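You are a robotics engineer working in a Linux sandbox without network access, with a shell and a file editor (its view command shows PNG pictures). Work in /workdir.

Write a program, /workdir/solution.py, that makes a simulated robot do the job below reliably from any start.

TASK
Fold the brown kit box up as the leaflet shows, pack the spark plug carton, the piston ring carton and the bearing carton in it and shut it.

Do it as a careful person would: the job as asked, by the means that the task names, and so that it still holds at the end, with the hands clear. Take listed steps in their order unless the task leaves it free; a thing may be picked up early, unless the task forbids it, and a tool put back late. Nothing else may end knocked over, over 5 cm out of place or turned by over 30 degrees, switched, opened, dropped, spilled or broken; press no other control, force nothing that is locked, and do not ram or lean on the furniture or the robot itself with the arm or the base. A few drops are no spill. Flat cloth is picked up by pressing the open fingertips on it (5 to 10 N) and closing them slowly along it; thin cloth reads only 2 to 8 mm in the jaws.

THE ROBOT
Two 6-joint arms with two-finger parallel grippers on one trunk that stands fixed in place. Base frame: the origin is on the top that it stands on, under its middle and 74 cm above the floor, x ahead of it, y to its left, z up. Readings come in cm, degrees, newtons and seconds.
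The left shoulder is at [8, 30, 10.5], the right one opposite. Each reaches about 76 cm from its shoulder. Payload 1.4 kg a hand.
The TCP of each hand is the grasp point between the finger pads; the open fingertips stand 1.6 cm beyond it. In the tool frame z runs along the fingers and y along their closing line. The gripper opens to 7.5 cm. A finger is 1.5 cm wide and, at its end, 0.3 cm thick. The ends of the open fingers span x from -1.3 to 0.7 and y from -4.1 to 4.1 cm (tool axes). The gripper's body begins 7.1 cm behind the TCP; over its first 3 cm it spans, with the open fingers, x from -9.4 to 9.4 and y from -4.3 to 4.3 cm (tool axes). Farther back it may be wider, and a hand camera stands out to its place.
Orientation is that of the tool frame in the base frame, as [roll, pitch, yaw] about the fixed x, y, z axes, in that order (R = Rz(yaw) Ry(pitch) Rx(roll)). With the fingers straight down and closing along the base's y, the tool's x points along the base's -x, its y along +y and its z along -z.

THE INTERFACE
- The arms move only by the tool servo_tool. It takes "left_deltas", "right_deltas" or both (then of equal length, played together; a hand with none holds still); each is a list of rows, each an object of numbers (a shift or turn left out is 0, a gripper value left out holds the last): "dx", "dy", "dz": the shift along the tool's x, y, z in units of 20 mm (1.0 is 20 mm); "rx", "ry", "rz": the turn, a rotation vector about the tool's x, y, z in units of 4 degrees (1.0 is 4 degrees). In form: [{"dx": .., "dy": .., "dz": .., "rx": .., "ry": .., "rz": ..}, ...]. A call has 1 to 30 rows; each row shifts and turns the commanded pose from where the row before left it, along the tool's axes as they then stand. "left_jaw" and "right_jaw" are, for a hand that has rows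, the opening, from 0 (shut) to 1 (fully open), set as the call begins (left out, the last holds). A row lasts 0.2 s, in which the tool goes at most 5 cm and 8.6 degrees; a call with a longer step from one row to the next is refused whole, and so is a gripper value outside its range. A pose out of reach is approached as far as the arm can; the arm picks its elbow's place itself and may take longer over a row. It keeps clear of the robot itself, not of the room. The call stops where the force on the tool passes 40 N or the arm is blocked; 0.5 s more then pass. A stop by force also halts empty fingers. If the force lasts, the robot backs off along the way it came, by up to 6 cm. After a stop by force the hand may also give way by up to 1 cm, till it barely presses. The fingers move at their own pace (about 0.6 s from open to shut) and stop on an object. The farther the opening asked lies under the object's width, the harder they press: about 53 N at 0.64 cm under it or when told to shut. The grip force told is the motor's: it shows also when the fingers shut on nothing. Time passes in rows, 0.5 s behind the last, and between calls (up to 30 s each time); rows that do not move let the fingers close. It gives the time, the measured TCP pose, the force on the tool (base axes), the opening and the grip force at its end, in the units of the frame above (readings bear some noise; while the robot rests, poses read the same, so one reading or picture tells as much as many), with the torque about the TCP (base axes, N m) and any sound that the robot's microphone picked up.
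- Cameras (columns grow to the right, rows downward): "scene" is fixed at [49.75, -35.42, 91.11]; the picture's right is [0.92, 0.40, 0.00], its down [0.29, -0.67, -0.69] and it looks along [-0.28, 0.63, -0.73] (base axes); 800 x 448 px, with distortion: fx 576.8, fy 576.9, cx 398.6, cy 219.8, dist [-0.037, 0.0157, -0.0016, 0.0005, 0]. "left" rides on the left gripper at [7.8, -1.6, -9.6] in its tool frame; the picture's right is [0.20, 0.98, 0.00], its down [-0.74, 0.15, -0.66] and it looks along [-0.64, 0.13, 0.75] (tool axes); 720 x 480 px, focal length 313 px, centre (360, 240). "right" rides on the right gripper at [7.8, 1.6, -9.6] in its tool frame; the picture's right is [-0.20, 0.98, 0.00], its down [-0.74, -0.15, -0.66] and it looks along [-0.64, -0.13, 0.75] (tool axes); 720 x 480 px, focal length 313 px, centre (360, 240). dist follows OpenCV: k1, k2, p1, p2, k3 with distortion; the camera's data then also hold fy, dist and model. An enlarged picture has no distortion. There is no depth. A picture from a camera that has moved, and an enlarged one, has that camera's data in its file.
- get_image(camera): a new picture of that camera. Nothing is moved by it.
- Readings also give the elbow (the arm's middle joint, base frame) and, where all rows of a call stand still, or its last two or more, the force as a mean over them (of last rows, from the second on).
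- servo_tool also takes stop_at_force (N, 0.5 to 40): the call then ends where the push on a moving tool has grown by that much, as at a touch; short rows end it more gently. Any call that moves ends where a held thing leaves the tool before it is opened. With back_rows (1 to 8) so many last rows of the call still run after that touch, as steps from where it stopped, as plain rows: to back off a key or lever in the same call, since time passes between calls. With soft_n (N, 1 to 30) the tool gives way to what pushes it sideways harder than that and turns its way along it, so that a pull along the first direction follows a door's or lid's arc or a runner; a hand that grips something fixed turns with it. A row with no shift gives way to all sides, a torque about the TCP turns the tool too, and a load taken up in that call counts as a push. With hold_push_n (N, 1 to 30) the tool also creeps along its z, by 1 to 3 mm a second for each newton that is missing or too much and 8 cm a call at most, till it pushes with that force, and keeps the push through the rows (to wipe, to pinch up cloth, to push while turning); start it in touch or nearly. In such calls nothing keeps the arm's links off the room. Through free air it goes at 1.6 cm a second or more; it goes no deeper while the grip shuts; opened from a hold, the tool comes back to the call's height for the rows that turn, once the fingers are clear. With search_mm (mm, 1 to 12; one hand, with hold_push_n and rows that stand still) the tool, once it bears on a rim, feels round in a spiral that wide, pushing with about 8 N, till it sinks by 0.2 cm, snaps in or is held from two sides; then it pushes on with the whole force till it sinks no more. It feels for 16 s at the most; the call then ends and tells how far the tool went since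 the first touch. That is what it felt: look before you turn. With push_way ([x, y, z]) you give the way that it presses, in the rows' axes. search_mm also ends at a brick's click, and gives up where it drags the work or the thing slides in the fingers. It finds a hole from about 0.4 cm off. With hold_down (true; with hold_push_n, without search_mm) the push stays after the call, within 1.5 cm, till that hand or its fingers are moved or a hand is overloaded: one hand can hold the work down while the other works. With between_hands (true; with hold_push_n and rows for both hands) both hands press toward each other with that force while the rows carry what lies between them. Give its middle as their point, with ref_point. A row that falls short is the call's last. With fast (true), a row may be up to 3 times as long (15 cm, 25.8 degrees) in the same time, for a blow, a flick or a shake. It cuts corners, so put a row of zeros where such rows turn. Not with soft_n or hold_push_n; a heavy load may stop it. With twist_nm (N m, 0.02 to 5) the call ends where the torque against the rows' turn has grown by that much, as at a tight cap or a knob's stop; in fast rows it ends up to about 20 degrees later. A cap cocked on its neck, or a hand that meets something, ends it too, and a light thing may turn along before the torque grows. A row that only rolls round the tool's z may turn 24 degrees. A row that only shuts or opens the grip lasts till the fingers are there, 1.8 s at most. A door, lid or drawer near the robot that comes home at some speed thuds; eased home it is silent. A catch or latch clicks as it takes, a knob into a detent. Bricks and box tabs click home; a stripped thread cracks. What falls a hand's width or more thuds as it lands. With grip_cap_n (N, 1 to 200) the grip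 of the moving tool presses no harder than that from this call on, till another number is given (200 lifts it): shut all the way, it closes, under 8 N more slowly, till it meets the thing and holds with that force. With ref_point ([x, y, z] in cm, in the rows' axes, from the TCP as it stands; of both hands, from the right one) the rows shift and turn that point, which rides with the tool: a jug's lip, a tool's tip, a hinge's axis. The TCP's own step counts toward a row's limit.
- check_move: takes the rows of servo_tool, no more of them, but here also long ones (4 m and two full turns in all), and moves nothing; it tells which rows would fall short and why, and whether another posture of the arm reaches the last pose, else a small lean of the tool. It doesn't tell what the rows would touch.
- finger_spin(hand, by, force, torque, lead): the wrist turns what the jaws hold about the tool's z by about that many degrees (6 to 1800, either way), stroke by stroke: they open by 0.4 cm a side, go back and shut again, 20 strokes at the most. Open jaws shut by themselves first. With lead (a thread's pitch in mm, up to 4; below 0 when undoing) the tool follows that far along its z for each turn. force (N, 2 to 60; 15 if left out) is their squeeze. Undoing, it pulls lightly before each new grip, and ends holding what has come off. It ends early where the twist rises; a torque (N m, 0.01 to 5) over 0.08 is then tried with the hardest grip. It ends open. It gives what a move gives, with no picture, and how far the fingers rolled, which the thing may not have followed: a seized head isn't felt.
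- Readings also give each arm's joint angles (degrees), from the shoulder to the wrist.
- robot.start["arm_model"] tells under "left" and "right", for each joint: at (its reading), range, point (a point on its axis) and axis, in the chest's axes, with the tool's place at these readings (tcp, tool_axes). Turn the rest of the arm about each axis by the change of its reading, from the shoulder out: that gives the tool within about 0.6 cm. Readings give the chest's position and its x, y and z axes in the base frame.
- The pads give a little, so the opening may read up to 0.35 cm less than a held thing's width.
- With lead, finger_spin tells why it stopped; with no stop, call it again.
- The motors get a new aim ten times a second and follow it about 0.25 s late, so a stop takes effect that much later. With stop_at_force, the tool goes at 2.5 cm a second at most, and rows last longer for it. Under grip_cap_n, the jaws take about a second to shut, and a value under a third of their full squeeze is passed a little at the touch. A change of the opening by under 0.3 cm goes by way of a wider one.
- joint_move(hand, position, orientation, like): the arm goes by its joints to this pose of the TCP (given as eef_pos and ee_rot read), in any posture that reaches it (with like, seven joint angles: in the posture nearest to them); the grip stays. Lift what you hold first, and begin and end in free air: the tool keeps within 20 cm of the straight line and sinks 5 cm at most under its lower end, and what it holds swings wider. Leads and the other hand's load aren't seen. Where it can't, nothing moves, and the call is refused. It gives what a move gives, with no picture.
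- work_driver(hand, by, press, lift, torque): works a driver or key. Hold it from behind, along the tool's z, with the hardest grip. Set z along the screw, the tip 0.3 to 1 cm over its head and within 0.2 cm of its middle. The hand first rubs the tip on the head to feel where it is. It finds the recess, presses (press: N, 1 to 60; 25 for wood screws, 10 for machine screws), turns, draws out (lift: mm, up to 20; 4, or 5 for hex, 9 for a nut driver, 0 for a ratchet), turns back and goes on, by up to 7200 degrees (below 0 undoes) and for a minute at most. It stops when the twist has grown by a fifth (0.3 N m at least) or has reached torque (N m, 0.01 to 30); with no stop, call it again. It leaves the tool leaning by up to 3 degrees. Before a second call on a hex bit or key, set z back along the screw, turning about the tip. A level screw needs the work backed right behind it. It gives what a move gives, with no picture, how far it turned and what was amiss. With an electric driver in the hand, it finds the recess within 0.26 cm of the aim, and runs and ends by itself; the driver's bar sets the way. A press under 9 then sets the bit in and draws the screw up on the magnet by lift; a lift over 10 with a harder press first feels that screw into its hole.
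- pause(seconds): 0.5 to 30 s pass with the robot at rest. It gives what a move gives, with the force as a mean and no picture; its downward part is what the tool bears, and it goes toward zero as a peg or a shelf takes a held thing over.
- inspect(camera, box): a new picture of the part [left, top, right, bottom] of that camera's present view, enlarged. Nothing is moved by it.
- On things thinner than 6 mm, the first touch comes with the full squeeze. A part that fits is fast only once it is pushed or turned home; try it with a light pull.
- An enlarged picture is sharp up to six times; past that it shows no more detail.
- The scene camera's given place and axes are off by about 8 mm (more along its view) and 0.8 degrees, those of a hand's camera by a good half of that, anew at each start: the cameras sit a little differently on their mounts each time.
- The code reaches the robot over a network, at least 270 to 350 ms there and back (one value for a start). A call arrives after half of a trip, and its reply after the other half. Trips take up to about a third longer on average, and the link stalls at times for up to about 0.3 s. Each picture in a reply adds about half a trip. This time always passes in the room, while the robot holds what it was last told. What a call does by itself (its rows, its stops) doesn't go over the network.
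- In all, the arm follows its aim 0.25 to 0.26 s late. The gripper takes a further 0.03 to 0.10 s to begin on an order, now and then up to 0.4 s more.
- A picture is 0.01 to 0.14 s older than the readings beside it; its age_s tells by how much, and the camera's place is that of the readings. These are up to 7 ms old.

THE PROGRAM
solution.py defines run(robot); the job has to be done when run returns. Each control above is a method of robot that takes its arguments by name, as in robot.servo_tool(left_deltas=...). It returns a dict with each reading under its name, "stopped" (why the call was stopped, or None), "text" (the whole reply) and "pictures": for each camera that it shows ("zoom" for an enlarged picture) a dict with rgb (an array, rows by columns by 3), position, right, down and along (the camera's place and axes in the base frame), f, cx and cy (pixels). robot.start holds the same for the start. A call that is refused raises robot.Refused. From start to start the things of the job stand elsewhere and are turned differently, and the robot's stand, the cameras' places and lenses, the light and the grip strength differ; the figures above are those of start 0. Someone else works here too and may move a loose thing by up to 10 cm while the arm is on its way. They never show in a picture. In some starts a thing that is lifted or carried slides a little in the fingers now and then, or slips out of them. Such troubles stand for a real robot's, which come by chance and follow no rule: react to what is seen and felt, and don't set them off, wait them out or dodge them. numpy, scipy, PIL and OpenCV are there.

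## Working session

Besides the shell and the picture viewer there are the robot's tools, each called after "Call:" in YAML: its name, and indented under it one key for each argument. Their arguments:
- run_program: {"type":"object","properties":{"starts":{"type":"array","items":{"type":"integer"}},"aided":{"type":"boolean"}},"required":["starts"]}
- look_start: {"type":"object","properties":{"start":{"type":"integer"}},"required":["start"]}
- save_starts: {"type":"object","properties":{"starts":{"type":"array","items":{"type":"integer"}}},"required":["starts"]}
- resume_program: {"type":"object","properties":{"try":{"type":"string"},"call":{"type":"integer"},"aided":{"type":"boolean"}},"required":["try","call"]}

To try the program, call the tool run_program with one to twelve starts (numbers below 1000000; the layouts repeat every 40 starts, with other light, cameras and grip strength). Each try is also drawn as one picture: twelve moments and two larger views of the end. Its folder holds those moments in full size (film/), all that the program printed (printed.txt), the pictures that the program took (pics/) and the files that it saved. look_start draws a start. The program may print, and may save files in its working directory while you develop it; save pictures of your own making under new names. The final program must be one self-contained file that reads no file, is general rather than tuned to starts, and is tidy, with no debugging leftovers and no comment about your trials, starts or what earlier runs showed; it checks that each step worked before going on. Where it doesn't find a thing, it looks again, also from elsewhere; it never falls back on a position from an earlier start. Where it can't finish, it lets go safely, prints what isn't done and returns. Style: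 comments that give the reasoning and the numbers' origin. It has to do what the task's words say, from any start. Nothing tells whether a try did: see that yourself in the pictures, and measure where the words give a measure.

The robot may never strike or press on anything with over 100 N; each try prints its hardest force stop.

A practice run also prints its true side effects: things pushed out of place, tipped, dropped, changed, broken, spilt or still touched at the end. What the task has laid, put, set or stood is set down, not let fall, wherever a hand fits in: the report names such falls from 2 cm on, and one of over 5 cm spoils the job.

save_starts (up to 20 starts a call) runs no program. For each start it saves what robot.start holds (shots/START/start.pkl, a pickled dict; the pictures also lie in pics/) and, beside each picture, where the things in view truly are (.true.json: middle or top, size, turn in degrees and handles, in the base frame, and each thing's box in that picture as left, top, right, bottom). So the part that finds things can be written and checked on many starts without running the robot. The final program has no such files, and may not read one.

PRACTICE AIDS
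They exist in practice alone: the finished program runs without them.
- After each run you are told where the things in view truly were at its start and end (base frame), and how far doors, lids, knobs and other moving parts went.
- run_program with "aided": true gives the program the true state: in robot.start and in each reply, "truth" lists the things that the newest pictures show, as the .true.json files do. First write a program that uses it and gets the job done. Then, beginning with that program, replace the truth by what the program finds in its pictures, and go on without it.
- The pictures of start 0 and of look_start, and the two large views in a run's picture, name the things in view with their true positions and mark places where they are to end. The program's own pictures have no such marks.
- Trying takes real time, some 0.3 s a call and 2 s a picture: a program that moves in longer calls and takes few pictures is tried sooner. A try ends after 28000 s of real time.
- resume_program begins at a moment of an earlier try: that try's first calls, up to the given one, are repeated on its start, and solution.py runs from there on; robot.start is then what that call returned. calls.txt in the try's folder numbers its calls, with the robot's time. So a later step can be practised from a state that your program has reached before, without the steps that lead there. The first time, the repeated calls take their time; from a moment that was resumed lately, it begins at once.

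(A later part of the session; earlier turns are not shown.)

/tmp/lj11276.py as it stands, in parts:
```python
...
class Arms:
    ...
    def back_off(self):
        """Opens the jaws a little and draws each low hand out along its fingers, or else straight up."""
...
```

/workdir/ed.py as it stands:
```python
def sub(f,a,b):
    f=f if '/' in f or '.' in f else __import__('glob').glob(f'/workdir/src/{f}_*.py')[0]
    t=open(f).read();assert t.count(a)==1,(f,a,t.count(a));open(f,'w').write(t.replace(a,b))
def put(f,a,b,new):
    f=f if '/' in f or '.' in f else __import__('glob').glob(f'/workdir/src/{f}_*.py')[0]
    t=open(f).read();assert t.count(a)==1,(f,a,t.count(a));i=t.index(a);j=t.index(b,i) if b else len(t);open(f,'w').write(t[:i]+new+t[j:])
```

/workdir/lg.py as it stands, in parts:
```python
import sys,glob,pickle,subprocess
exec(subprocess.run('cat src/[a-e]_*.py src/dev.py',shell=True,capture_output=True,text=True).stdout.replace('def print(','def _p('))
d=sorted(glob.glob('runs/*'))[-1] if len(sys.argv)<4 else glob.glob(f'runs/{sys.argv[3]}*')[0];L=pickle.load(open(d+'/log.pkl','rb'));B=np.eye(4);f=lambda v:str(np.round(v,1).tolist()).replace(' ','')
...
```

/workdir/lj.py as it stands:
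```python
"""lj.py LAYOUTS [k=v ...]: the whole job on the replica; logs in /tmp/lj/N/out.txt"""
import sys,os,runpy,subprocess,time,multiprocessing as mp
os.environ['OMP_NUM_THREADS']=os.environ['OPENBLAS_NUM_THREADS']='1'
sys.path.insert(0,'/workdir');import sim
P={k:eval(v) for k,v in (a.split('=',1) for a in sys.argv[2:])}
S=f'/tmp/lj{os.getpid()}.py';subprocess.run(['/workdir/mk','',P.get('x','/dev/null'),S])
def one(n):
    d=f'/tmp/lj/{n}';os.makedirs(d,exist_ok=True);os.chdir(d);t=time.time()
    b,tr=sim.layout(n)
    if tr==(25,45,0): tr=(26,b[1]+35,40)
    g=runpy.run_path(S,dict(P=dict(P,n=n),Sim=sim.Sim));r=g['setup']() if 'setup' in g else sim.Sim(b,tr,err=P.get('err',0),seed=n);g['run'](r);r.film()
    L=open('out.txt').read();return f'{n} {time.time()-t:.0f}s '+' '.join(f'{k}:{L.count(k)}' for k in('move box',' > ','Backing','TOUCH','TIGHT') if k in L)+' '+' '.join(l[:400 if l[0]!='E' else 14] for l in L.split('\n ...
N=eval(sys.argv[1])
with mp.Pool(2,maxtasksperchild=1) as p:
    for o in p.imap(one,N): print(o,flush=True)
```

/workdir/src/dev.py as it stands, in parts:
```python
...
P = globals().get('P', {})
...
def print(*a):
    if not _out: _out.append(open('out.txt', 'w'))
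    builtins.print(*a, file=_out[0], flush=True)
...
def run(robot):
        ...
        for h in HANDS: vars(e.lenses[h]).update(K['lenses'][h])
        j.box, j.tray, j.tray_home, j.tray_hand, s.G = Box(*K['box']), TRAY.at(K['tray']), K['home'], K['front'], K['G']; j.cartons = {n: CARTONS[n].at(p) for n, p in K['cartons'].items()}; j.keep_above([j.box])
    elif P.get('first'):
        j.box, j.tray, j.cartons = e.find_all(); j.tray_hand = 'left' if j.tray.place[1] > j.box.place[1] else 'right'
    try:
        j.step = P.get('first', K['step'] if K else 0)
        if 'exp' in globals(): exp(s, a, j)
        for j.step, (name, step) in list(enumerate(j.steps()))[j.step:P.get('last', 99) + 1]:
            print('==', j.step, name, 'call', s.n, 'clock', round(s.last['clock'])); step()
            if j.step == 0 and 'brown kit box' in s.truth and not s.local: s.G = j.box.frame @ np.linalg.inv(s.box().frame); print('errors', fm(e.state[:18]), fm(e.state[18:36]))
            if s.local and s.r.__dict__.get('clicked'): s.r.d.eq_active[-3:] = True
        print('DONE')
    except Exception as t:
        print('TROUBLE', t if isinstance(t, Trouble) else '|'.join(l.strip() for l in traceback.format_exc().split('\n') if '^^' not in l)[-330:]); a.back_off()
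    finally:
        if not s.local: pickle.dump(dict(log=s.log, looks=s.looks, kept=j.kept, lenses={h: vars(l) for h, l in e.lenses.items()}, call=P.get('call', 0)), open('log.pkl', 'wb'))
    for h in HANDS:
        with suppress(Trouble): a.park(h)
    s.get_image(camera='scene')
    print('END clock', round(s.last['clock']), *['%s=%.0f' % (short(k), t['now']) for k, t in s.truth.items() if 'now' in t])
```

View /workdir/v/a.png

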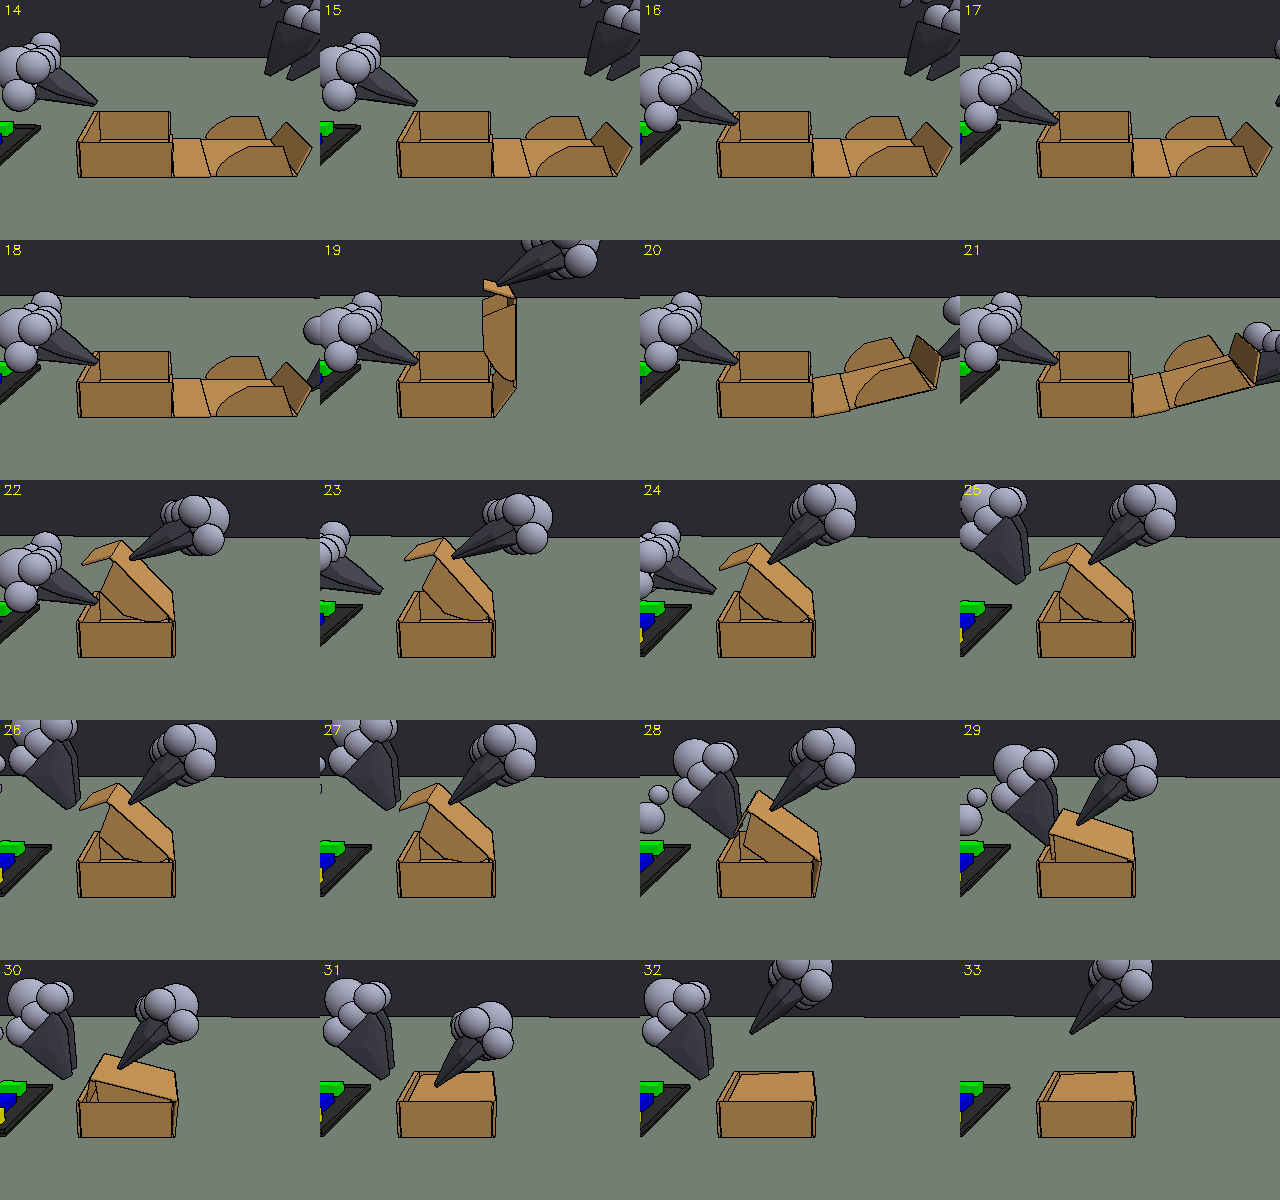

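```bash
cd /workdir && python3 - <<'E'
from ed import *
sub('src/dev.py',"""round(s.last['clock'])); step()
""","""round(s.last['clock']))
            try: step()
            except Trouble as t:
                if not P.get('go') or j.step == 0: raise
                print('TROUBLE', t); a.back_off()
""")
E
timeout 560 python3 lj.py [24,2] last=1; ./ol :24; ./mk 'fix=1,go=1'
```

```text
24 133s move box:5  > :9 DONE END clock 387 
2 144s move box:5  > :10 TIGHT:1 DONE END clock 409 
[:24] == 0 find the things and make call 0 clock 0; 13 MT [29.5,-31,90]; 22 black [29.5,-31.2,90]  z -0.0 0; 24 [16.4,4.1,-114]; 24 MB [16,6,-132]; 30 to [16,6,-132]; 32 [13.6,3.3,-128]; 38 to [16,6,-132]; 40 [15.6,5.4,-133]; 44 [15.6,5.4,-133]; == 1 raise the sides call 44 clock 75; 44 > pinch_up ls L 1 0 0 5.1; 54 [15.2,4.7,-133] ls=22; 54 > crease_over ls L 1 0 0 4.1; 66 [15.3,4.4,-132] ls=62; 66 > crease_over ls L 1 -20 -3 2.7; 77 [14.6,3.6,-132] ls=78 lfe=-0 lbe=-1; 77 > crease_over ls L 1 -20 -3 2.1; 88 [13.9,2.8,-132] ls=78 lfe=-1 lbe=-1; 88 MB [16,10,-132]; 95 to [16,10,-132]; 97 [16.1,10.9,-132]; 97 > crease_over ls L 1 -12 -3 3.8; 108 [15.7,10.1,-131] ls=88 lfe=-0 lbe=0; 108 MB [26,10,-180]; 115 to [26,10,-180]; 117 [26.6,9.2,179]; 117 > pinch_up iw L 1 0 0 3.4; 126 [26.6,8.4,179] iw=22; 126 > pinch_up rs R 1 -10 3 2.9; 136 [26.4,8.5,180] rs=22; 136 MB [24,4,108]; 144 to [25,7,151]; 147 [25.1,6.3,150]; 154 to [24,4,108]; 156 [23.3,3.3,109]; 156 > crease_over rs L 1 0 0 3.1; 168 [24.3,3.3,108] rs=60; 168 MB [26,4,44]; 176 to [26,4,44]; 178 [26.9,4.7,44]; 178 > crease_over rs L 1 -20 0 2.4; 190 [26.3,4.1,44] rs=86 rfe=-1 rbe=-1
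```

Call:
run_program:
  starts: [0,7,35,24,2,14]
  aided: true

```text
start 0: the program ran to its end; ended at 2775 s after 993 calls; force stops 2, the hardest at 40 N; side effects: none; picture: runs/053_start0/film.png
truly, at the start (base frame, cm): brown kit box middle [22.0, 22.9, 0.2], turned 112.0 degrees; spark plug carton middle [17.4, 61.5, 1.5], turned 41.0 degrees; brown kit box inside top [21.9, 22.8, 0.3], turned 112.0 degrees; piston ring carton middle [22.5, 55.7, 1.3], turned 41.0 degrees; bearing carton middle [28.1, 49.3, 1.4], turned 41.0 degrees; brown kit box inner wall middle [36.4, 28.7, 0.2], turned to -0.0 degrees (shut 90.0, open 0.0); brown kit box wall top middle [33.7, 27.6, 0.2], turned to -0.0 degrees (shut 90.0, open 0.0); brown kit box front wall middle [30.9, 26.4, 0.2], turned to -0.0 degrees (shut 90.0, open 0.0); brown kit box left front ear middle [35.2, 15.5, 0.2], turned to -0.0 degrees (shut 90.0, open 0.0); brown kit box right front ear middle [26.4, 37.4, 0.2], turned to -0.0 degrees (shut 90.0, open 0.0); brown kit box left side middle [26.4, 11.9, 0.2], turned to -0.0 degrees (shut 90.0, open 0.0); brown kit box right side middle [17.6, 33.8, 0.2], turned to -0.0 degrees (shut 90.0, open 0.0); brown kit box back wall middle [13.1, 19.3, 0.2], turned to -0.0 degrees (shut 90.0, open 0.0); brown kit box left back ear middle [17.6, 8.4, 0.2], turned to 0.0 degrees (shut 90.0, open 0.0); spares tray middle [22.8, 55.4, 0.5], turned 41.0 degrees; brown kit box right back ear middle [8.8, 30.3, 0.2], turned to 0.0 degrees (shut 90.0, open 0.0)
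truly, at the end (base frame, cm): brown kit box middle [30.1, 8.2, 0.2], turned 177.0 degrees; spark plug carton middle [29.5, 4.4, 1.4], turned -5.0 degrees; brown kit box inside top [30.1, 8.1, 0.3], turned 177.0 degrees; piston ring carton middle [33.0, 8.1, 1.2], turned -5.0 degrees; bearing carton middle [26.7, 9.4, 1.3], turned -94.0 degrees; brown kit box wall top middle [30.6, 18.6, 4.4], turned to 55.1 degrees (shut 90.0, open 0.0); brown kit box inner wall middle [30.5, 16.0, 5.2], turned to 65.9 degrees (shut 90.0, open 0.0); brown kit box lid flap middle [28.7, -18.9, 0.2], turned to 0.2 degrees (shut 90.0, open 0.0); brown kit box front wall middle [30.5, 16.9, 2.1], turned to 47.8 degrees (shut 90.0, open 0.0); brown kit box left front ear middle [36.6, 14.3, 2.8], turned to 93.8 degrees (shut 90.0, open 0.0); brown kit box right front ear middle [24.2, 15.1, 2.8], turned to 90.5 degrees (shut 90.0, open 0.0); brown kit box left lid wing middle [39.7, -11.2, 0.8], turned to 17.9 degrees (shut 90.0, open 0.0); brown kit box lid middle [29.1, -10.4, 0.2], turned to 0.0 degrees (shut 90.0, open 0.0); brown kit box left side middle [39.2, 7.8, 2.8], turned to 91.0 degrees (shut 90.0, open 0.0); brown kit box right lid wing middle [18.5, -10.1, 0.2], turned to 0.4 degrees (shut 90.0, open 0.0); brown kit box right side middle [20.9, 8.7, 2.8], turned to 90.0 degrees (shut 90.0, open 0.0)
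truly, parts that move: brown kit box inner wall turns from 90 (shut) to 0 (open) degrees: -0 at the start, -0.1 to 111.6 on the way, 65.9 at the end; brown kit box wall top turns from 90 (shut) to 0 (open) degrees: -0 at the start, -0 to 99.8 on the way, 55.1 at the end; brown kit box front wall turns from 90 (shut) to 0 (open) degrees: -0 at the start, -0.2 to 90.6 on the way, 47.8 at the end; brown kit box left front ear turns from 90 (shut) to 0 (open) degrees: -0 at the start, -52 to 162.1 on the way, 93.8 at the end; brown kit box right front ear turns from 90 (shut) to 0 (open) degrees: -0 at the start, -44.9 to 160.6 on the way, 90.5 at the end; brown kit box left side turns from 90 (shut) to 0 (open) degrees: -0 at the start, -0 to 154.6 on the way, 91 at the end; brown kit box right side turns from 90 (shut) to 0 (open) degrees: -0 at the start, -0 to 152.6 on the way, 90 at the end; brown kit box back wall turns from 90 (shut) to 0 (open) degrees: -0 at the start, -0.8 to 1.1 on the way, 0 at the end

start 7: the program ran to its end; ended at 2784 s after 1031 calls; force stops 4, the hardest at 43 N; side effects: kit tray was pushed out of place; picture: runs/053_start7/film.png
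truly, at the start (base frame, cm): brown kit box middle [15.9, 6.9, 0.2], turned -94.0 degrees; brown kit box inside top [16.1, 6.9, 0.3], turned -94.0 degrees; piston ring carton middle [23.6, -26.5, 1.3], turned 7.0 degrees; bearing carton middle [24.6, -34.8, 1.4], turned 7.0 degrees; brown kit box left lid wing middle [35.6, 16.2, 0.2], turned to 0.0 degrees (shut 90.0, open 0.0); spares tray middle [23.6, -26.9, 0.5], turned 7.0 degrees; red work t-shirt middle [56.8, 39.7, 4.4], its own corners (two of the hem, then the upper outer ends) [[66.2, 40.5, 0.4], [55.8, 37.8, 0.2], [64.9, 52.6, 1.2], [63.7, 33.8, 0.1]], the middle of its top edge [45.8, 42.9, 0.4], 12% lying open; brown kit box left back ear middle [26.3, 18.0, 0.2], turned to 0.0 degrees (shut 90.0, open 0.0); blue work shorts middle [56.6, -40.1, 3.4], its own corners (two of the hem, then the upper outer ends) [[61.2, -41.1, 0.1], [60.3, -28.2, 0.1], [49.9, -28.3, 0.5], [47.3, -43.1, 0.2]], the middle of its top edge [54.6, -32.5, 0.1], 18% lying open; brown kit box lid middle [34.5, 5.5, 0.2], turned to -0.0 degrees (shut 90.0, open 0.0); brown kit box lid flap middle [43.1, 4.9, 0.2], turned to 0.0 degrees (shut 90.0, open 0.0); brown kit box left side middle [16.8, 18.7, 0.2], turned to -0.0 degrees (shut 90.0, open 0.0); brown kit box right lid wing middle [34.0, -5.1, 0.2], turned to 0.0 degrees (shut 90.0, open 0.0); brown kit box back wall middle [25.5, 6.2, 0.2], turned to -0.0 degrees (shut 90.0, open 0.0); brown kit box right back ear middle [24.5, -5.6, 0.2], turned to 0.0 degrees (shut 90.0, open 0.0); box folding leaflet middle [58.4, 2.5, 13.3], turned -97.0 degrees
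truly, at the end (base frame, cm): brown kit box middle [28.3, 2.2, 0.2], turned -3.0 degrees; spark plug carton middle [27.8, 6.6, 1.4], turned 178.0 degrees; brown kit box inside top [28.3, 2.4, 0.3], turned -3.0 degrees; piston ring carton middle [23.6, 1.5, 1.2], turned 180.0 degrees; bearing carton middle [31.6, 1.9, 1.3], turned -89.0 degrees; brown kit box lid flap middle [29.8, 29.4, 0.2], turned to 0.0 degrees (shut 90.0, open 0.0); brown kit box right lid wing middle [39.8, 20.6, 0.9], turned to 21.8 degrees (shut 90.0, open 0.0); spares tray middle [27.6, -34.3, 0.5], turned 86.0 degrees; brown kit box lid middle [29.3, 20.8, 0.2], turned to -0.0 degrees (shut 90.0, open 0.0); red work t-shirt middle [56.8, 39.7, 4.4], its own corners (two of the hem, then the upper outer ends) [[66.2, 40.5, 0.4], [55.8, 37.8, 0.2], [64.9, 52.6, 1.2], [63.7, 33.8, 0.1]], the middle of its top edge [45.8, 42.9, 0.4], 12% lying open; brown kit box right back ear middle [40.6, 11.1, 0.2], turned to 0.1 degrees (shut 90.0, open 0.0); blue work shorts middle [56.6, -40.1, 3.4], its own corners (two of the hem, then the upper outer ends) [[61.2, -41.1, 0.1], [60.3, -28.2, 0.1], [49.9, -28.3, 0.5], [47.3, -43.1, 0.2]], the middle of its top edge [54.6, -32.5, 0.1], 18% lying open; brown kit box left lid wing middle [18.7, 21.7, 0.2], turned to 0.7 degrees (shut 90.0, open 0.0); brown kit box back wall middle [28.8, 11.8, 0.2], turned to 0.0 degrees (shut 90.0, open 0.0); brown kit box inner wall middle [27.6, -10.5, 4.6], turned to 18.4 degrees (shut 90.0, open 0.0); brown kit box wall top middle [27.6, -10.0, 1.7], turned to 50.5 degrees (shut 90.0, open 0.0)
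truly, parts that move: brown kit box left lid wing turns from 90 (shut) to 0 (open) degrees: 0 at the start, 0 to 0.8 on the way, 0.7 at the end; brown kit box left back ear turns from 90 (shut) to 0 (open) degrees: 0 at the start, -0.1 to 57 on the way, 37.9 at the end; brown kit box lid turns from 90 (shut) to 0 (open) degrees: -0 at the start, -0.3 to 0.4 on the way, -0 at the end; brown kit box lid flap turns from 90 (shut) to 0 (open) degrees: 0 at the start, -0.6 to 0.8 on the way, 0 at the end; brown kit box left side turns from 90 (shut) to 0 (open) degrees: -0 at the start, -0 to 86.8 on the way, 46.2 at the end; brown kit box right lid wing turns from 90 (shut) to 0 (open) degrees: 0 at the start, 0 to 47.7 on the way, 21.8 at the end; brown kit box back wall turns from 90 (shut) to 0 (open) degrees: -0 at the start, -1 to 0.7 on the way, 0 at the end; brown kit box right back ear turns from 90 (shut) to 0 (open) degrees: 0 at the start, -0.1 to 0.8 on the way, 0.1 at the end

start 35: the program ran to its end; ended at 3979 s after 1584 calls; force stops 2, the hardest at 40 N; side effects: kit tray was pushed out of place; bearing carton was let fall 2 cm into its place; picture: runs/053_start35/film.png
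truly, at the start (base frame, cm): brown kit box middle [16.2, 47.4, 0.2], turned 176.0 degrees; spark plug carton middle [24.4, 12.8, 1.5], turned 20.0 degrees; brown kit box inside top [16.1, 47.2, 0.3], turned 176.0 degrees; piston ring carton middle [27.2, 5.5, 1.3], turned 20.0 degrees; bearing carton middle [30.1, -2.4, 1.4], turned 20.0 degrees; brown kit box left lid wing middle [25.4, 27.7, 0.2], turned to 0.0 degrees (shut 90.0, open 0.0); brown kit box left back ear middle [27.2, 37.0, 0.2], turned to 0.0 degrees (shut 90.0, open 0.0); brown kit box left side middle [27.9, 46.4, 0.2], turned to -0.0 degrees (shut 90.0, open 0.0); box folding leaflet middle [59.0, 46.6, 13.3], turned -96.0 degrees; brown kit box lid middle [14.7, 28.8, 0.2], turned to 0.0 degrees (shut 90.0, open 0.0); brown kit box back wall middle [15.4, 37.8, 0.2], turned to -0.0 degrees (shut 90.0, open 0.0); brown kit box lid flap middle [14.1, 20.2, 0.2], turned to 0.0 degrees (shut 90.0, open 0.0); spares tray middle [27.3, 5.1, 0.5], turned 20.0 degrees; brown kit box left front ear middle [28.7, 55.9, 0.2], turned to -0.0 degrees (shut 90.0, open 0.0); blue work shorts middle [56.6, -0.1, 3.4], its own corners (two of the hem, then the upper outer ends) [[61.2, -1.1, 0.1], [60.3, 11.8, 0.1], [49.9, 11.7, 0.5], [47.3, -3.1, 0.2]], the middle of its top edge [54.6, 7.5, 0.1], 18% lying open; brown kit box right lid wing middle [4.1, 29.3, 0.2], turned to 0.0 degrees (shut 90.0, open 0.0)
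truly, at the end (base frame, cm): brown kit box middle [28.1, 12.6, 0.2], turned -171.0 degrees; spark plug carton middle [20.9, -29.4, 1.5], turned 87.0 degrees; brown kit box inside top [28.1, 12.4, 0.3], turned -171.0 degrees; piston ring carton middle [30.6, 13.2, 1.2], turned -83.0 degrees; bearing carton middle [24.1, 12.2, 1.3], turned 97.0 degrees; spares tray middle [29.1, -29.7, 0.5], turned 87.0 degrees; brown kit box left front ear middle [37.7, 23.8, 1.7], turned to 0.0 degrees (shut 90.0, open 0.0); brown kit box inner wall middle [25.7, 27.9, 0.2], turned to 0.0 degrees (shut 90.0, open 0.0); brown kit box wall top middle [26.1, 25.0, 0.2], turned to -0.0 degrees (shut 90.0, open 0.0); brown kit box lid flap middle [32.5, -14.3, 0.2], turned to 0.0 degrees (shut 90.0, open 0.0); brown kit box front wall middle [26.6, 22.1, 0.2], turned to 0.0 degrees (shut 90.0, open 0.0); brown kit box left side middle [39.3, 14.4, 1.8], turned to 37.0 degrees (shut 90.0, open 0.0); brown kit box lid middle [31.1, -5.8, 0.2], turned to -0.0 degrees (shut 90.0, open 0.0); brown kit box left lid wing middle [41.5, -4.4, 0.9], turned to 21.6 degrees (shut 90.0, open 0.0); brown kit box right front ear middle [15.0, 20.1, 0.2], turned to 0.0 degrees (shut 90.0, open 0.0); box folding leaflet middle [58.9, 48.5, 13.3], turned -97.0 degrees
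truly, parts that move: brown kit box left lid wing turns from 90 (shut) to 0 (open) degrees: 0 at the start, 0 to 51.5 on the way, 21.6 at the end; brown kit box left back ear turns from 90 (shut) to 0 (open) degrees: 0 at the start, 0 to 0.8 on the way, 0.2 at the end; brown kit box left side turns from 90 (shut) to 0 (open) degrees: -0 at the start, -0.1 to 83.1 on the way, 37 at the end; brown kit box lid turns from 90 (shut) to 0 (open) degrees: 0 at the start, -0.1 to 0.3 on the way, -0 at the end; brown kit box back wall turns from 90 (shut) to 0 (open) degrees: -0 at the start, -0.1 to 0.7 on the way, 0 at the end; brown kit box lid flap turns from 90 (shut) to 0 (open) degrees: 0 at the start, 0 to 0.7 on the way, 0 at the end; brown kit box left front ear turns from 90 (shut) to 0 (open) degrees: -0 at the start, -0 to 0.4 on the way, 0 at the end; brown kit box right lid wing turns from 90 (shut) to 0 (open) degrees: 0 at the start, 0 to 1.1 on the way, 1 at the end

start 24: the program ran to its end; ended at 2874 s after 1073 calls; force stops 5, the hardest at 45 N; side effects: kit tray was pushed out of place; picture: runs/053_start24/film.png
truly, at the start (base frame, cm): brown kit box middle [16.4, 4.1, 0.2], turned -114.0 degrees; spark plug carton middle [19.5, -23.1, 1.5], turned 80.0 degrees; brown kit box inside top [16.5, 4.1, 0.3], turned -114.0 degrees; piston ring carton middle [27.2, -24.5, 1.3], turned 80.0 degrees; bearing carton middle [35.5, -25.9, 1.4], turned 80.0 degrees; spares tray middle [27.6, -24.5, 0.5], turned 80.0 degrees; blue work shorts middle [56.6, -30.1, 3.4], its own corners (two of the hem, then the upper outer ends) [[61.2, -31.1, 0.1], [60.3, -18.2, 0.1], [49.9, -18.3, 0.5], [47.3, -33.1, 0.2]], the middle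 of its top edge [54.6, -22.5, 0.1], 18% lying open; brown kit box right lid wing middle [29.4, -13.3, 0.2], turned to 0.0 degrees (shut 90.0, open 0.0); brown kit box left back ear middle [29.8, 11.1, 0.2], turned to 0.0 degrees (shut 90.0, open 0.0); box folding leaflet middle [58.2, 11.7, 13.3], turned -97.0 degrees; brown kit box left lid wing middle [38.0, 6.3, 0.2], turned to 0.0 degrees (shut 90.0, open 0.0); brown kit box lid flap middle [41.3, -6.8, 0.2], turned to 0.0 degrees (shut 90.0, open 0.0); brown kit box left side middle [21.1, 14.9, 0.2], turned to -0.0 degrees (shut 90.0, open 0.0); red work t-shirt middle [56.8, 49.7, 4.4], its own corners (two of the hem, then the upper outer ends) [[66.2, 50.5, 0.4], [55.8, 47.8, 0.2], [64.9, 62.6, 1.2], [63.7, 43.8, 0.1]], the middle of its top edge [45.8, 52.9, 0.4], 12% lying open; brown kit box lid middle [33.4, -3.4, 0.2], turned to -0.0 degrees (shut 90.0, open 0.0); brown kit box right back ear middle [20.3, -10.5, 0.2], turned to 0.0 degrees (shut 90.0, open 0.0)
truly, at the end (base frame, cm): brown kit box middle [27.9, 15.0, 0.2], turned -173.0 degrees; spark plug carton middle [28.7, 9.0, 1.4], turned 7.0 degrees; brown kit box inside top [27.9, 14.9, 0.3], turned -173.0 degrees; piston ring carton middle [31.0, 13.6, 1.2], turned 99.0 degrees; bearing carton middle [24.1, 13.9, 1.3], turned -85.0 degrees; spares tray middle [30.3, -30.2, 0.5], turned 92.0 degrees; brown kit box left front ear middle [38.0, 25.9, 1.6], turned to -2.8 degrees (shut 90.0, open 0.0); brown kit box inner wall middle [26.2, 28.6, 4.0], turned to 11.0 degrees (shut 90.0, open 0.0); brown kit box wall top middle [26.4, 27.3, 1.4], turned to 44.4 degrees (shut 90.0, open 0.0); brown kit box front wall middle [26.7, 24.5, 0.6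], turned to 9.9 degrees (shut 90.0, open 0.0); brown kit box left side middle [39.1, 16.5, 1.7], turned to 36.1 degrees (shut 90.0, open 0.0); blue work shorts middle [56.6, -30.1, 3.3], its own corners (two of the hem, then the upper outer ends) [[61.2, -31.1, 0.1], [60.1, -17.9, 0.1], [49.8, -18.3, 0.5], [47.3, -33.1, 0.2]], the middle of its top edge [54.6, -22.5, 0.1], 18% lying open; brown kit box lid flap middle [31.3, -12.0, 0.2], turned to -0.0 degrees (shut 90.0, open 0.0); brown kit box right front ear middle [15.0, 23.0, 0.2], turned to 0.3 degrees (shut 90.0, open 0.0); brown kit box left back ear middle [40.3, 7.0, 1.7], turned to -0.1 degrees (shut 90.0, open 0.0); red work t-shirt middle [56.8, 49.7, 4.4], its own corners (two of the hem, then the upper outer ends) [[66.2, 50.5, 0.4], [55.8, 47.8, 0.2], [64.9, 62.6, 1.2], [63.7, 43.8, 0.1]], the middle of its top edge [45.8, 52.9, 0.4], 12% lying open
truly, parts that move: brown kit box right lid wing turns from 90 (shut) to 0 (open) degrees: 0 at the start, 0 to 1.3 on the way, 1.1 at the end; brown kit box left back ear turns from 90 (shut) to 0 (open) degrees: 0 at the start, -0.1 to 0.1 on the way, -0.1 at the end; brown kit box left lid wing turns from 90 (shut) to 0 (open) degrees: 0 at the start, 0 to 50.6 on the way, 20.9 at the end; brown kit box lid flap turns from 90 (shut) to 0 (open) degrees: 0 at the start, -0.1 to 0.8 on the way, -0 at the end; brown kit box left side turns from 90 (shut) to 0 (open) degrees: -0 at the start, -0 to 91.7 on the way, 36.1 at the end; brown kit box lid turns from 90 (shut) to 0 (open) degrees: -0 at the start, -0.3 to 0.2 on the way, 0 at the end; brown kit box right back ear turns from 90 (shut) to 0 (open) degrees: 0 at the start, 0 to 0.7 on the way, 0.3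 at the end; brown kit box left front ear turns from 90 (shut) to 0 (open) degrees: -0 at the start, -22.3 to 0.3 on the way, -2.8 at the end

start 2: the program ran to its end; ended at 2207 s after 822 calls; force stops 2, the hardest at 41 N; side effects: none; picture: runs/053_start2/film.png
truly, at the start (base frame, cm): brown kit box middle [20.4, -7.3, 0.2], turned 59.0 degrees; spark plug carton middle [26.6, 15.8, 1.5], turned 155.0 degrees; brown kit box inside top [20.3, -7.3, 0.3], turned 59.0 degrees; piston ring carton middle [29.9, 22.9, 1.3], turned 155.0 degrees; bearing carton middle [33.5, 30.5, 1.4], turned 155.0 degrees; spares tray middle [30.1, 23.2, 0.5], turned 155.0 degrees; brown kit box inner wall middle [33.7, -15.3, 0.2], turned to -0.0 degrees (shut 90.0, open 0.0); brown kit box wall top middle [31.2, -13.8, 0.2], turned to -0.0 degrees (shut 90.0, open 0.0); brown kit box left front ear middle [22.5, -22.4, 0.2], turned to -0.0 degrees (shut 90.0, open 0.0); brown kit box front wall middle [28.6, -12.3, 0.2], turned to -0.0 degrees (shut 90.0, open 0.0); brown kit box left side middle [14.3, -17.5, 0.2], turned to -0.0 degrees (shut 90.0, open 0.0); brown kit box right front ear middle [34.6, -2.1, 0.2], turned to -0.0 degrees (shut 90.0, open 0.0); brown kit box right side middle [26.5, 2.8, 0.2], turned to -0.0 degrees (shut 90.0, open 0.0); brown kit box right lid wing middle [9.6, 11.5, 0.2], turned to 0.0 degrees (shut 90.0, open 0.0); brown kit box left back ear middle [6.2, -12.6, 0.2], turned to 0.0 degrees (shut 90.0, open 0.0); brown kit box back wall middle [12.2, -2.4, 0.2], turned to -0.0 degrees (shut 90.0, open 0.0)
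truly, at the end (base frame, cm): brown kit box middle [28.7, -22.1, 0.2], turned 4.0 degrees; spark plug carton middle [28.6, -16.6, 1.4], turned 171.0 degrees; brown kit box inside top [28.6, -21.9, 0.3], turned 4.0 degrees; piston ring carton middle [24.3, -20.6, 1.2], turned 80.0 degrees; bearing carton middle [31.3, -22.4, 1.3], turned -93.0 degrees; brown kit box inner wall middle [29.8, -36.7, 3.2], turned to 11.3 degrees (shut 90.0, open 0.0); brown kit box wall top middle [29.6, -34.5, 1.2], turned to 20.5 degrees (shut 90.0, open 0.0); brown kit box right front ear middle [39.5, -30.6, 2.8], turned to -18.4 degrees (shut 90.0, open 0.0); brown kit box front wall middle [29.4, -31.6, 0.6], turned to 9.9 degrees (shut 90.0, open 0.0); spares tray middle [31.9, 22.2, 0.5], turned 150.0 degrees; brown kit box right side middle [37.9, -21.4, 2.8], turned to 87.9 degrees (shut 90.0, open 0.0); brown kit box left front ear middle [17.6, -32.5, 0.2], turned to 0.4 degrees (shut 90.0, open 0.0); brown kit box left side middle [16.9, -23.0, 0.2], turned to 0.4 degrees (shut 90.0, open 0.0); brown kit box right back ear middle [38.1, -12.0, 2.8], turned to -18.7 degrees (shut 90.0, open 0.0); brown kit box back wall middle [27.9, -12.5, 0.2], turned to 0.0 degrees (shut 90.0, open 0.0); brown kit box left back ear middle [16.2, -13.5, 0.2], turned to 0.2 degrees (shut 90.0, open 0.0)
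truly, parts that move: brown kit box inner wall turns from 90 (shut) to 0 (open) degrees: -0 at the start, -0 to 50.8 on the way, 11.3 at the end; brown kit box wall top turns from 90 (shut) to 0 (open) degrees: -0 at the start, -2.5 to 106.2 on the way, 20.5 at the end; brown kit box left front ear turns from 90 (shut) to 0 (open) degrees: -0 at the start, -0 to 1.1 on the way, 0.4 at the end; brown kit box front wall turns from 90 (shut) to 0 (open) degrees: -0 at the start, -0.9 to 75.6 on the way, 9.9 at the end; brown kit box left side turns from 90 (shut) to 0 (open) degrees: -0 at the start, -0 to 1.1 on the way, 0.4 at the end; brown kit box right front ear turns from 90 (shut) to 0 (open) degrees: -0 at the start, -40.9 to 0.2 on the way, -18.4 at the end; brown kit box right side turns from 90 (shut) to 0 (open) degrees: -0 at the start, -0 to 151.6 on the way, 87.9 at the end; brown kit box right lid wing turns from 90 (shut) to 0 (open) degrees: 0 at the start, 0 to 43.5 on the way, 19.9 at the end

start 14: the program ran to its end; ended at 2627 s after 915 calls; force stops 2, the hardest at 40 N; side effects: kit tray was pushed out of place; picture: runs/053_start14/film.png
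truly, at the start (base frame, cm): brown kit box middle [18.1, 47.0, 0.2], turned -12.0 degrees; brown kit box inside top [18.1, 47.1, 0.3], turned -12.0 degrees; piston ring carton middle [21.3, 6.6, 1.3], turned -3.0 degrees; bearing carton middle [20.8, -1.8, 1.4], turned -3.0 degrees; brown kit box right front ear middle [27.6, 35.2, 0.2], turned to -0.0 degrees (shut 90.0, open 0.0); brown kit box right side middle [29.6, 44.5, 0.2], turned to -0.0 degrees (shut 90.0, open 0.0); box folding leaflet middle [58.6, 44.4, 13.3], turned -89.0 degrees; brown kit box wall top middle [15.4, 34.7, 0.2], turned to -0.0 degrees (shut 90.0, open 0.0); brown kit box front wall middle [16.1, 37.6, 0.2], turned to -0.0 degrees (shut 90.0, open 0.0); brown kit box inner wall middle [14.8, 31.8, 0.2], turned to 0.0 degrees (shut 90.0, open 0.0); brown kit box right back ear middle [31.6, 53.8, 0.2], turned to 0.0 degrees (shut 90.0, open 0.0); spares tray middle [21.2, 6.2, 0.5], turned -3.0 degrees; blue work shorts middle [56.6, -0.1, 3.4], its own corners (two of the hem, then the upper outer ends) [[61.2, -1.1, 0.1], [60.3, 11.8, 0.1], [49.9, 11.7, 0.5], [47.3, -3.1, 0.2]], the middle of its top edge [54.6, 7.5, 0.1], 18% lying open; brown kit box back wall middle [20.0, 56.3, 0.2], turned to -0.0 degrees (shut 90.0, open 0.0); brown kit box right lid wing middle [32.4, 63.3, 0.2], turned to 0.0 degrees (shut 90.0, open 0.0); brown kit box left front ear middle [4.5, 40.1, 0.2], turned to -0.0 degrees (shut 90.0, open 0.0)
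truly, at the end (base frame, cm): brown kit box middle [18.1, 38.8, 0.2], turned 26.0 degrees; spark plug carton middle [16.3, 41.8, 1.4], turned 24.0 degrees; brown kit box inside top [18.0, 39.0, 0.3], turned 26.0 degrees; piston ring carton middle [15.8, 36.5, 1.2], turned 113.0 degrees; bearing carton middle [21.4, 39.0, 1.3], turned 116.0 degrees; brown kit box right front ear middle [32.3, 35.1, 1.8], turned to -3.5 degrees (shut 90.0, open 0.0); brown kit box inner wall middle [22.7, 29.2, 4.1], turned to 15.2 degrees (shut 90.0, open 0.0); brown kit box right side middle [28.1, 43.6, 1.9], turned to 41.4 degrees (shut 90.0, open 0.0); brown kit box wall top middle [23.3, 28.0, 1.6], turned to 93.2 degrees (shut 90.0, open 0.0); brown kit box front wall middle [22.2, 30.2, 0.7], turned to 11.7 degrees (shut 90.0, open 0.0); brown kit box right back ear middle [24.0, 52.2, 1.9], turned to -0.1 degrees (shut 90.0, open 0.0); box folding leaflet middle [58.6, 44.4, 13.3], turned -89.0 degrees; brown kit box back wall middle [13.9, 47.5, 0.2], turned to 0.0 degrees (shut 90.0, open 0.0); brown kit box left front ear middle [11.5, 25.2, 0.2], turned to 0.2 degrees (shut 90.0, open 0.0); brown kit box left side middle [7.4, 33.7, 0.2], turned to 0.4 degrees (shut 90.0, open 0.0); brown kit box right lid wing middle [18.2, 59.9, 2.1], turned to 74.8 degrees (shut 90.0, open 0.0)
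truly, parts that move: brown kit box right front ear turns from 90 (shut) to 0 (open) degrees: -0 at the start, -22.1 to 0.7 on the way, -3.5 at the end; brown kit box right side turns from 90 (shut) to 0 (open) degrees: -0 at the start, -0 to 90.8 on the way, 41.4 at the end; brown kit box wall top turns from 90 (shut) to 0 (open) degrees: -0 at the start, -0.1 to 155.3 on the way, 93.2 at the end; brown kit box front wall turns from 90 (shut) to 0 (open) degrees: -0 at the start, -0.2 to 83.6 on the way, 11.7 at the end; brown kit box inner wall turns from 90 (shut) to 0 (open) degrees: 0 at the start, -0.1 to 31.9 on the way, 15.2 at the end; brown kit box right back ear turns from 90 (shut) to 0 (open) degrees: 0 at the start, -0.1 to 0.4 on the way, -0.1 at the end; brown kit box back wall turns from 90 (shut) to 0 (open) degrees: -0 at the start, -1.1 to 0.2 on the way, 0 at the end; brown kit box right lid wing turns from 90 (shut) to 0 (open) degrees: 0 at the start, 0 to 157.8 on the way, 74.8 at the end
```

```bash
cd /workdir && cat > olq <<'E'
#!/bin/bash
/workdir/ol "$@" | sed -E 's/ [lr][0-9]+\/[0-9]+\?*//g; s/ d\[-?0(\.[0-4])?,-?0(\.[0-4])?,-?[01](\.[0-9])?\]//g; s/[0-9]+ to \[[^]]*\]; //g; s/crease_over/co/g; s/pinch_up/pu/g'
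E
chmod +x olq; ./olq 53:35:100:215 53:0:67:300; python3 cl.py 53:35:112:124
```

```text
[53:35:100:215] !105 ['row 5 R: the held thing L the tool']; 112 [11.6,13.2,164.2] ls=15(13); 112 > co ls R -1 12 -3 3.0; !121 ['row 10 R: the held thing L the tool']; 128 [8,14.1,165.3] ls=18(17); 128 MB [16,14,164]; !132 ["left hand OOR row 3 (row 3: the arm would meet the robot's body; short by 1.4 cm and 0.0 degrees)"]; 135 [8.1,14,165.2]; !138 ["left hand OOR row 2 (row 2: the arm would meet the robot's body; short by 0.8 cm and 0.0 degrees)"]; 141 [8.1,14.1,165.2]; !144 ["left hand OOR row 2 (row 2: the arm would meet the robot's body; short by 0.7 cm and 0.0 degrees)"]; 147 [8.1,14.1,165.2]; !150 ["left hand OOR row 2 (row 2: the arm would meet the robot's body; short by 0.4 cm and 0.0 degrees)"]; 153 [8.1,14.1,165.2]; !156 ["left hand OOR row 2 (row 2: the arm would meet the robot's body; short by 0.6 cm and 0.0 degrees)"]; 159 [8.1,14.1,165.2]; !162 ["left hand OOR row 2 (row 2: the arm would meet the robot's body; short by 0.6 cm and 0.0 degrees)"]; 165 [8.1,14.1,165.2]; !168 ["left hand OOR row 2 (row 2: the arm would meet the robot's body; short by 0.8 cm and 0.0 degrees)"]; 171 [8.1,14.1,165.2]; !174 ["left hand OOR row 2 (row 2: the arm would meet the robot's body; short by 0.5 cm and 0.0 degrees)"]; 177 [8.1,14.1,165.2]; 177 > co ls R -1 20 0 1.4; !186 ['row 6 R: the held thing L the tool']; 193 [3.9,14.7,167.9] ls=15(14); 193 MB [16,14,164]; !197 ["left hand OOR row 2 (row 2: the arm would meet the robot's body; short by 0.7 cm and 0.0 degrees)"]; 200 [3.8,14.6,168.4]; !203 ["left hand OOR row 2 (row 2: the arm would meet the robot's body; short by 0.6 cm and 0.0 degrees)"]; 206 [3.8,14.6,168.4]; !209 ["left hand OOR row 2 (row 2: the arm would meet the robot's body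; short by 1.0 cm and 0.0 degrees)"]; 212 [3.8,14.6,168.5]; !215 ["left hand OOR row 2 (row 2: the arm would meet the robot's body; short by 1.2 cm and 0.0 degrees)"]
[53:0:67:300] 67 [22,0.8,115.9]; errors [-1.8,0.8,0.3,3.1,0,1.4,0.7,-0.3,-0,0.2,-0.5,0.1,0,0.1,0.8,0.2,-0.1,-0.2] [1.2,0.3,-0.3,-3.7,-0.6,-5.1,-0.7,0.3,-0.2,-0,-1,-0.1,0.1,-0,-0.1,0.2,0.1,0]; == 1 raise the sides call 67 clock 187; 67 > pu ls R -1 10 0 3.7; !73 ['row 3 R: force 40 N']; 76 [21.9,0.8,116.1] ls=2(0); 76 > pu ls R -1 10 -3 3.7; 86 [22.2,0.4,115.6] ls=17(16); 86 > co ls R -1 0 0 4.1; 101 [20.6,3.6,118.6] ls=13(12); 101 > pu ls R -1 10 0 2.8; 111 [20.6,3.5,118.9] ls=27(26); 111 > co ls R -1 0 -3 3.9; 126 [20.9,5,119.2] ls=65(61); 126 MB [20,4,140]; 136 [20.6,4.4,140.2]; 136 > co ls R -1 20 0 3.9; 148 [20.2,4.9,141.1] ls=91(90) lfe=-27(-25) lbe=-24(-26); 148 > pu iw L 1 0 0 3.6; 159 [20,4.6,140.8] iw=18(12); 159 MB [26,2,140]; 171 [26.9,1.8,140] iw=18(12); 171 > pu rs R 1 0 0 2.9; !177 ['row 1 R: force 40 N']; 180 [27,1.8,140.1] rs=-2(0); 180 MB [26,2,140]; 190 [26.1,1.9,140.1]; 190 > pu rs R 1 -10 -3 4.0; 200 [26.6,1.2,138.2] rs=19(18); 200 MB [26,-2,148]; 210 [25.9,-2.1,147.6]; 210 > co rs L -1 12 -3 2.7; !220 ['row 9 L: the held thing L the tool']; 227 [29.6,-4.1,147.9] iw=17(12) rs=16(15); 227 MB [26,-2,148]; 237 [25.6,-2.2,148.5]; 237 > co rs L -1 20 -3 3.6; 251 [30,-5.3,144] iw=17(12) rs=16(15); 251 MB [26,-2,148]; 261 [25.6,-1.8,148.6]; 261 > co rs L -1 20 -3 3.5; 275 [26.6,-2.8,150.2] d[-1.8,1.2,0.3] iw=17(12) rs=57(43) WRONG; 275 MB [26,-2,148]; 285 [25.8,-1.7,148.4]; 285 > co rs L -1 12 -3 2.8; 300 [27.4,-2.7,148.7] rs=63(61); 300 > co rs R 1 -20 -3 1.7
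53:35:112:124
  113 l [[-16.91,-23.34,15],[-13.67,-30.03,15]] z [-0.15,-0.08,-0.99] o 7.44 F [-0,-1,0] q [-10,3,92,76,92,1]
  113 r [[-15.49,2.37,8.1],[-13.03,2.41,9.85]] z [0.57,-0.23,-0.79] o 3.02 F [1,2,0] q [50,43,56,83,51,-20]
  115 r [[-15.54,2.38,4],[-13.11,2.35,5.79]] z [0.58,-0.2,-0.79] o 3.02 F [-0,-2,0] q [50,46,61,76,51,-20]
  116 r [[-15.5,2.32,0.51],[-13.07,2.3,2.29]] z [0.58,-0.21,-0.79] o 3.02 F [-2,-2,1] q [50,47,68,69,51,-20]
  117 r [[-15.36,2.33,0.47],[-12.93,2.33,2.24]] z [0.58,-0.21,-0.79] o 3.0 F [-2,-5,2] q [50,47,68,69,51,-20]
  118 r [[-15.36,2.4,0.47],[-12.92,2.4,2.25]] z [0.58,-0.2,-0.79] o 3.02 F [-1,-2,1] q [50,47,68,69,51,-20]
  119 r [[-12.78,2.85,0.83],[-10.34,2.8,2.61]] z [0.58,-0.19,-0.79] o 3.02 F [0,-0,-1] q [53,43,73,66,51,-16]
  120 r [-10.47,2.6,2.71] z [0.6,-0.21,-0.78] o 0.36 F [-1,-2,2] q [54,41,74,65,49,-15]
  121 r [-9.48,3.1,1.93] z [-0.2,-0.18,-0.96] o 0.0 F [0,-1,-1] q [75,30,87,52,100,1]
  122 l [[-16.86,-23.49,15.03],[-13.62,-30.19,15.04]] z [-0.16,-0.08,-0.98] o 7.44 F [-0,1,-1] q [-10,3,92,76,92,1]
  122 r [-9.55,3.09,1.94] z [-0.19,-0.18,-0.96] o 0.0 F [1,0,-1] q [75,30,87,52,100,1]
  123 r [-8.51,2.49,2.48] z [-0.36,-0.21,-0.91] o 0.0 F [-1,1,0] q [81,30,86,51,111,5]
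  124 r [-9.67,2.18,3.39] z [0.19,-0.22,-0.96] o 0.0 F [1,2,-0] q [65,30,83,55,76,-5]
```

```bash
cd /workdir && ./olq 53:0:300:999 | cut -c1-7000
```

```text
[53:0:300:999] 300 [27.4,-2.7,148.7] rs=63(61); 300 > co rs R 1 -20 -3 1.7; 313 [28,-3,148.5] rs=90(89) rfe=-21(-21) rbe=-21(-22); == 2 fold the ears in call 313 clock 827; 313 MB [26,-2,148]; 324 [25.7,-1.5,148.9]; 324 > set_wall ls R -1 20 0 7.8; 335 [25.8,-1.4,149.3] ls=81(81); 335 > wipe_ear lbe R 1 20 3.0; 349 [25.6,-1.5,149.9] ls=80(80) lbe=96(97); 349 > set_wall rs L -1 0 0 4.0; 359 [25.6,-1.3,149.9] rs=82(81); 359 MB [30,4,172]; 369 [30,4.2,171.6]; 369 > wipe_ear rbe R 1 20 4.0; 385 [30,4,171.3] rs=79(80) rbe=92(93); 385 > wipe_ear lfe L -1 20 2.7; 401 [30.2,4.2,171.1] ls=76(75) lfe=94(94); 401 > wipe_ear rfe L -1 20 4.6; 416 [30,4.2,171.4] rs=77(78) rfe=93(93); == 3 roll the front wall over and lock it call 416 clock 1085; 416 > lead_front  L 1 -10 4.0; 438 [30,4.1,171.4] fw=39(39) wt=1(6) iw=17(14); 438 > crease_top  L 1 -20 2 3.1; 454 [29.8,4,171.2] fw=30(29) wt=55(57) iw=12(10); 454 > set_wall ls R -1 35 0 4.8; 465 [29.4,4.1,171] ls=90(91); 465 > set_wall rs L -1 0 0 3.8; 476 [29.5,4,170.8] rs=91(90); 476 > roll_front  L 1 -10 3.7; 498 [29.5,3.8,170.5] fw=96(90) wt=54(70) iw=116(109) lfe=96(90) rfe=96(90); 498 > roll_front  L 1 0 3.0; 521 [29.3,3.6,170.2] fw=99(90) wt=45(70) iw=37(109) lfe=99(90) rfe=98(90) WRONG; 521 > roll_front  L 1 0 3.0; 545 [29.2,3.4,170.1] fw=57(52) wt=21(55) iw=97(63); 545 > roll_front  L 1 -20 3.6; 568 [29.3,3.4,169.9] fw=57(52) wt=21(55) iw=97(63); 568 > roll_front  L 1 -10 3.7; 591 [29.2,3.2,169.6] fw=99(90) wt=85(70) iw=103(109); 591 > roll_front  L 1 -10 3.7; 613 [29.1,2.9,169.5] fw=51(52) wt=32(54) iw=88(63); 613 > set_wall rs L -1 0 0 3.7; 623 [29.6,2.8,169.6] wt=32(54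) iw=88(63) rs=92(90); 623 > roll_front  L 1 0 3.3; 645 [29.3,2.8,169.3] fw=88(90) wt=89(70) iw=92(109); TROUBLE the inner wall's tabs do not click into their slots; == 4 fold the lid's wings and flap call 645 clock 1768; 645 > pu llw R -1 0 0 5.7; 659 [28.9,3.2,167] wt=85(70) iw=93(108) llw=23(23); 659 MB [26,10,156]; 670 [25.7,9.8,156.2] d[-0.5,-0.4,0.3] wt=84(70) iw=93(107) rbe=99(93); 670 > co llw R -1 20 0 3.7; 685 [25,11,152.4] wt=84(70) iw=93(107) llw=34(22); 685 > co llw R -1 12 0 3.8; 700 [24.1,12,147.6] wt=79(70) iw=89(107) ls=83(90) llw=28(22); 700 > co llw R -1 0 0 2.9; 714 [22.9,13.1,139.7] wt=77(70) iw=86(106) llw=16(17); 714 > co llw R -1 0 -0.5 5.0; 727 [22.5,13.8,134.6] wt=78(70) iw=87(106) llw=18(18); 727 > co llw R -1 12 0.5 2.5; 740 [21.9,14.7,131.3] wt=78(70) iw=87(106) llw=24(19); 740 MB [22,14,140]; 750 [21.7,15.5,138] wt=79(70) iw=88(106); 750 > co llw R -1 12 0 2.5; 764 [21,16.2,134.1] wt=82(70) iw=92(105) llw=18(18); TROUBLE the L lid wing does not stay up; == 5 pack the spark plug carton call 764 clock 2087; 766 yellow [15.4,61.8,-135.5] d[-1,0.2,2.6]; 768 [20.9,16.1,134.1] wt=84(70) iw=92(105); 773 yellow [15.7,61.7,-137] d[-0.7,0.1,1.1]; 794 yellow [18.2,13.8,135.6] d[-0.3,0,2.6]; == 6 pack the piston ring carton call 794 clock 2145; 796 blue [20.7,56,-317] d[-0.9,0.1,1.1]; 799 [20.7,16.1,134.1] d[-0.5,0.2,1.2] wt=84(70) iw=91(105); 803 blue [20.9,55.9,-317] d[-0.7,-0,1.1]; 822 blue [23,14,-140.4]; == 7 pack the bearing carton call 822 clock 2204; 824 green [26.6,49.8,-137] d[-0.7,0.3,1.1]; 827 [20.6,16.2,134.4] d[-0.6,0.3,1.5] fw=99(52) wt=88(54) iw=94(64) WRONG; 831 green [26.7,49.7,-137] d[-0.6,0.1,1.1]; 849 green [19.4,19.2,45.4] d[-0.4,-0.1,3.5]; == 8 shut the lid call 849 clock 2268; 849 MB [30,8,-180]; 859 [29.7,8.3,178.3]; 859 > shut_lid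  R -1 20 -1 0 2.3; 873 glance [29.6,8.3,178.3] bw=-1(0) lid=1(-0); !874 ['left hand OOR row 11 (row 11: the arm would meet the other arm; short by 0.7 cm and 0.0 degrees)']; 886 [29.7,8.4,178.5] bw=-2(0) lid=3(-0) lf=-2(0); 886 > shut_lid  R -1 20 -1 0 2.3; 900 GLANCE fails; 918 [29.7,8.6,178.6] bw=-1(0) lid=3(0) lf=-2(0) lfe=88(94); 918 > shut_lid  R -1 20 -1 0 2.3; 932 GLANCE fails; 950 [29.7,8.7,178.8] bw=-1(0) lid=3(0) lf=-2(0) lfe=88(94); 950 > shut_lid  R -1 20 -1 0 2.2; 964 GLANCE fails; 981 [29.7,8.6,178.8] bw=-2(0) lid=60(0) WRONG; 981 > shut_lid  R -1 20 -1 0 2.6; 983 GLANCE fails; Backing off: the box is no longer where it was; 990 [29.7,8.8,179] bw=-1(0) lid=2(0); TROUBLE the lid does not stay shut; == 9 put the tray back call 990 clock 2760
```

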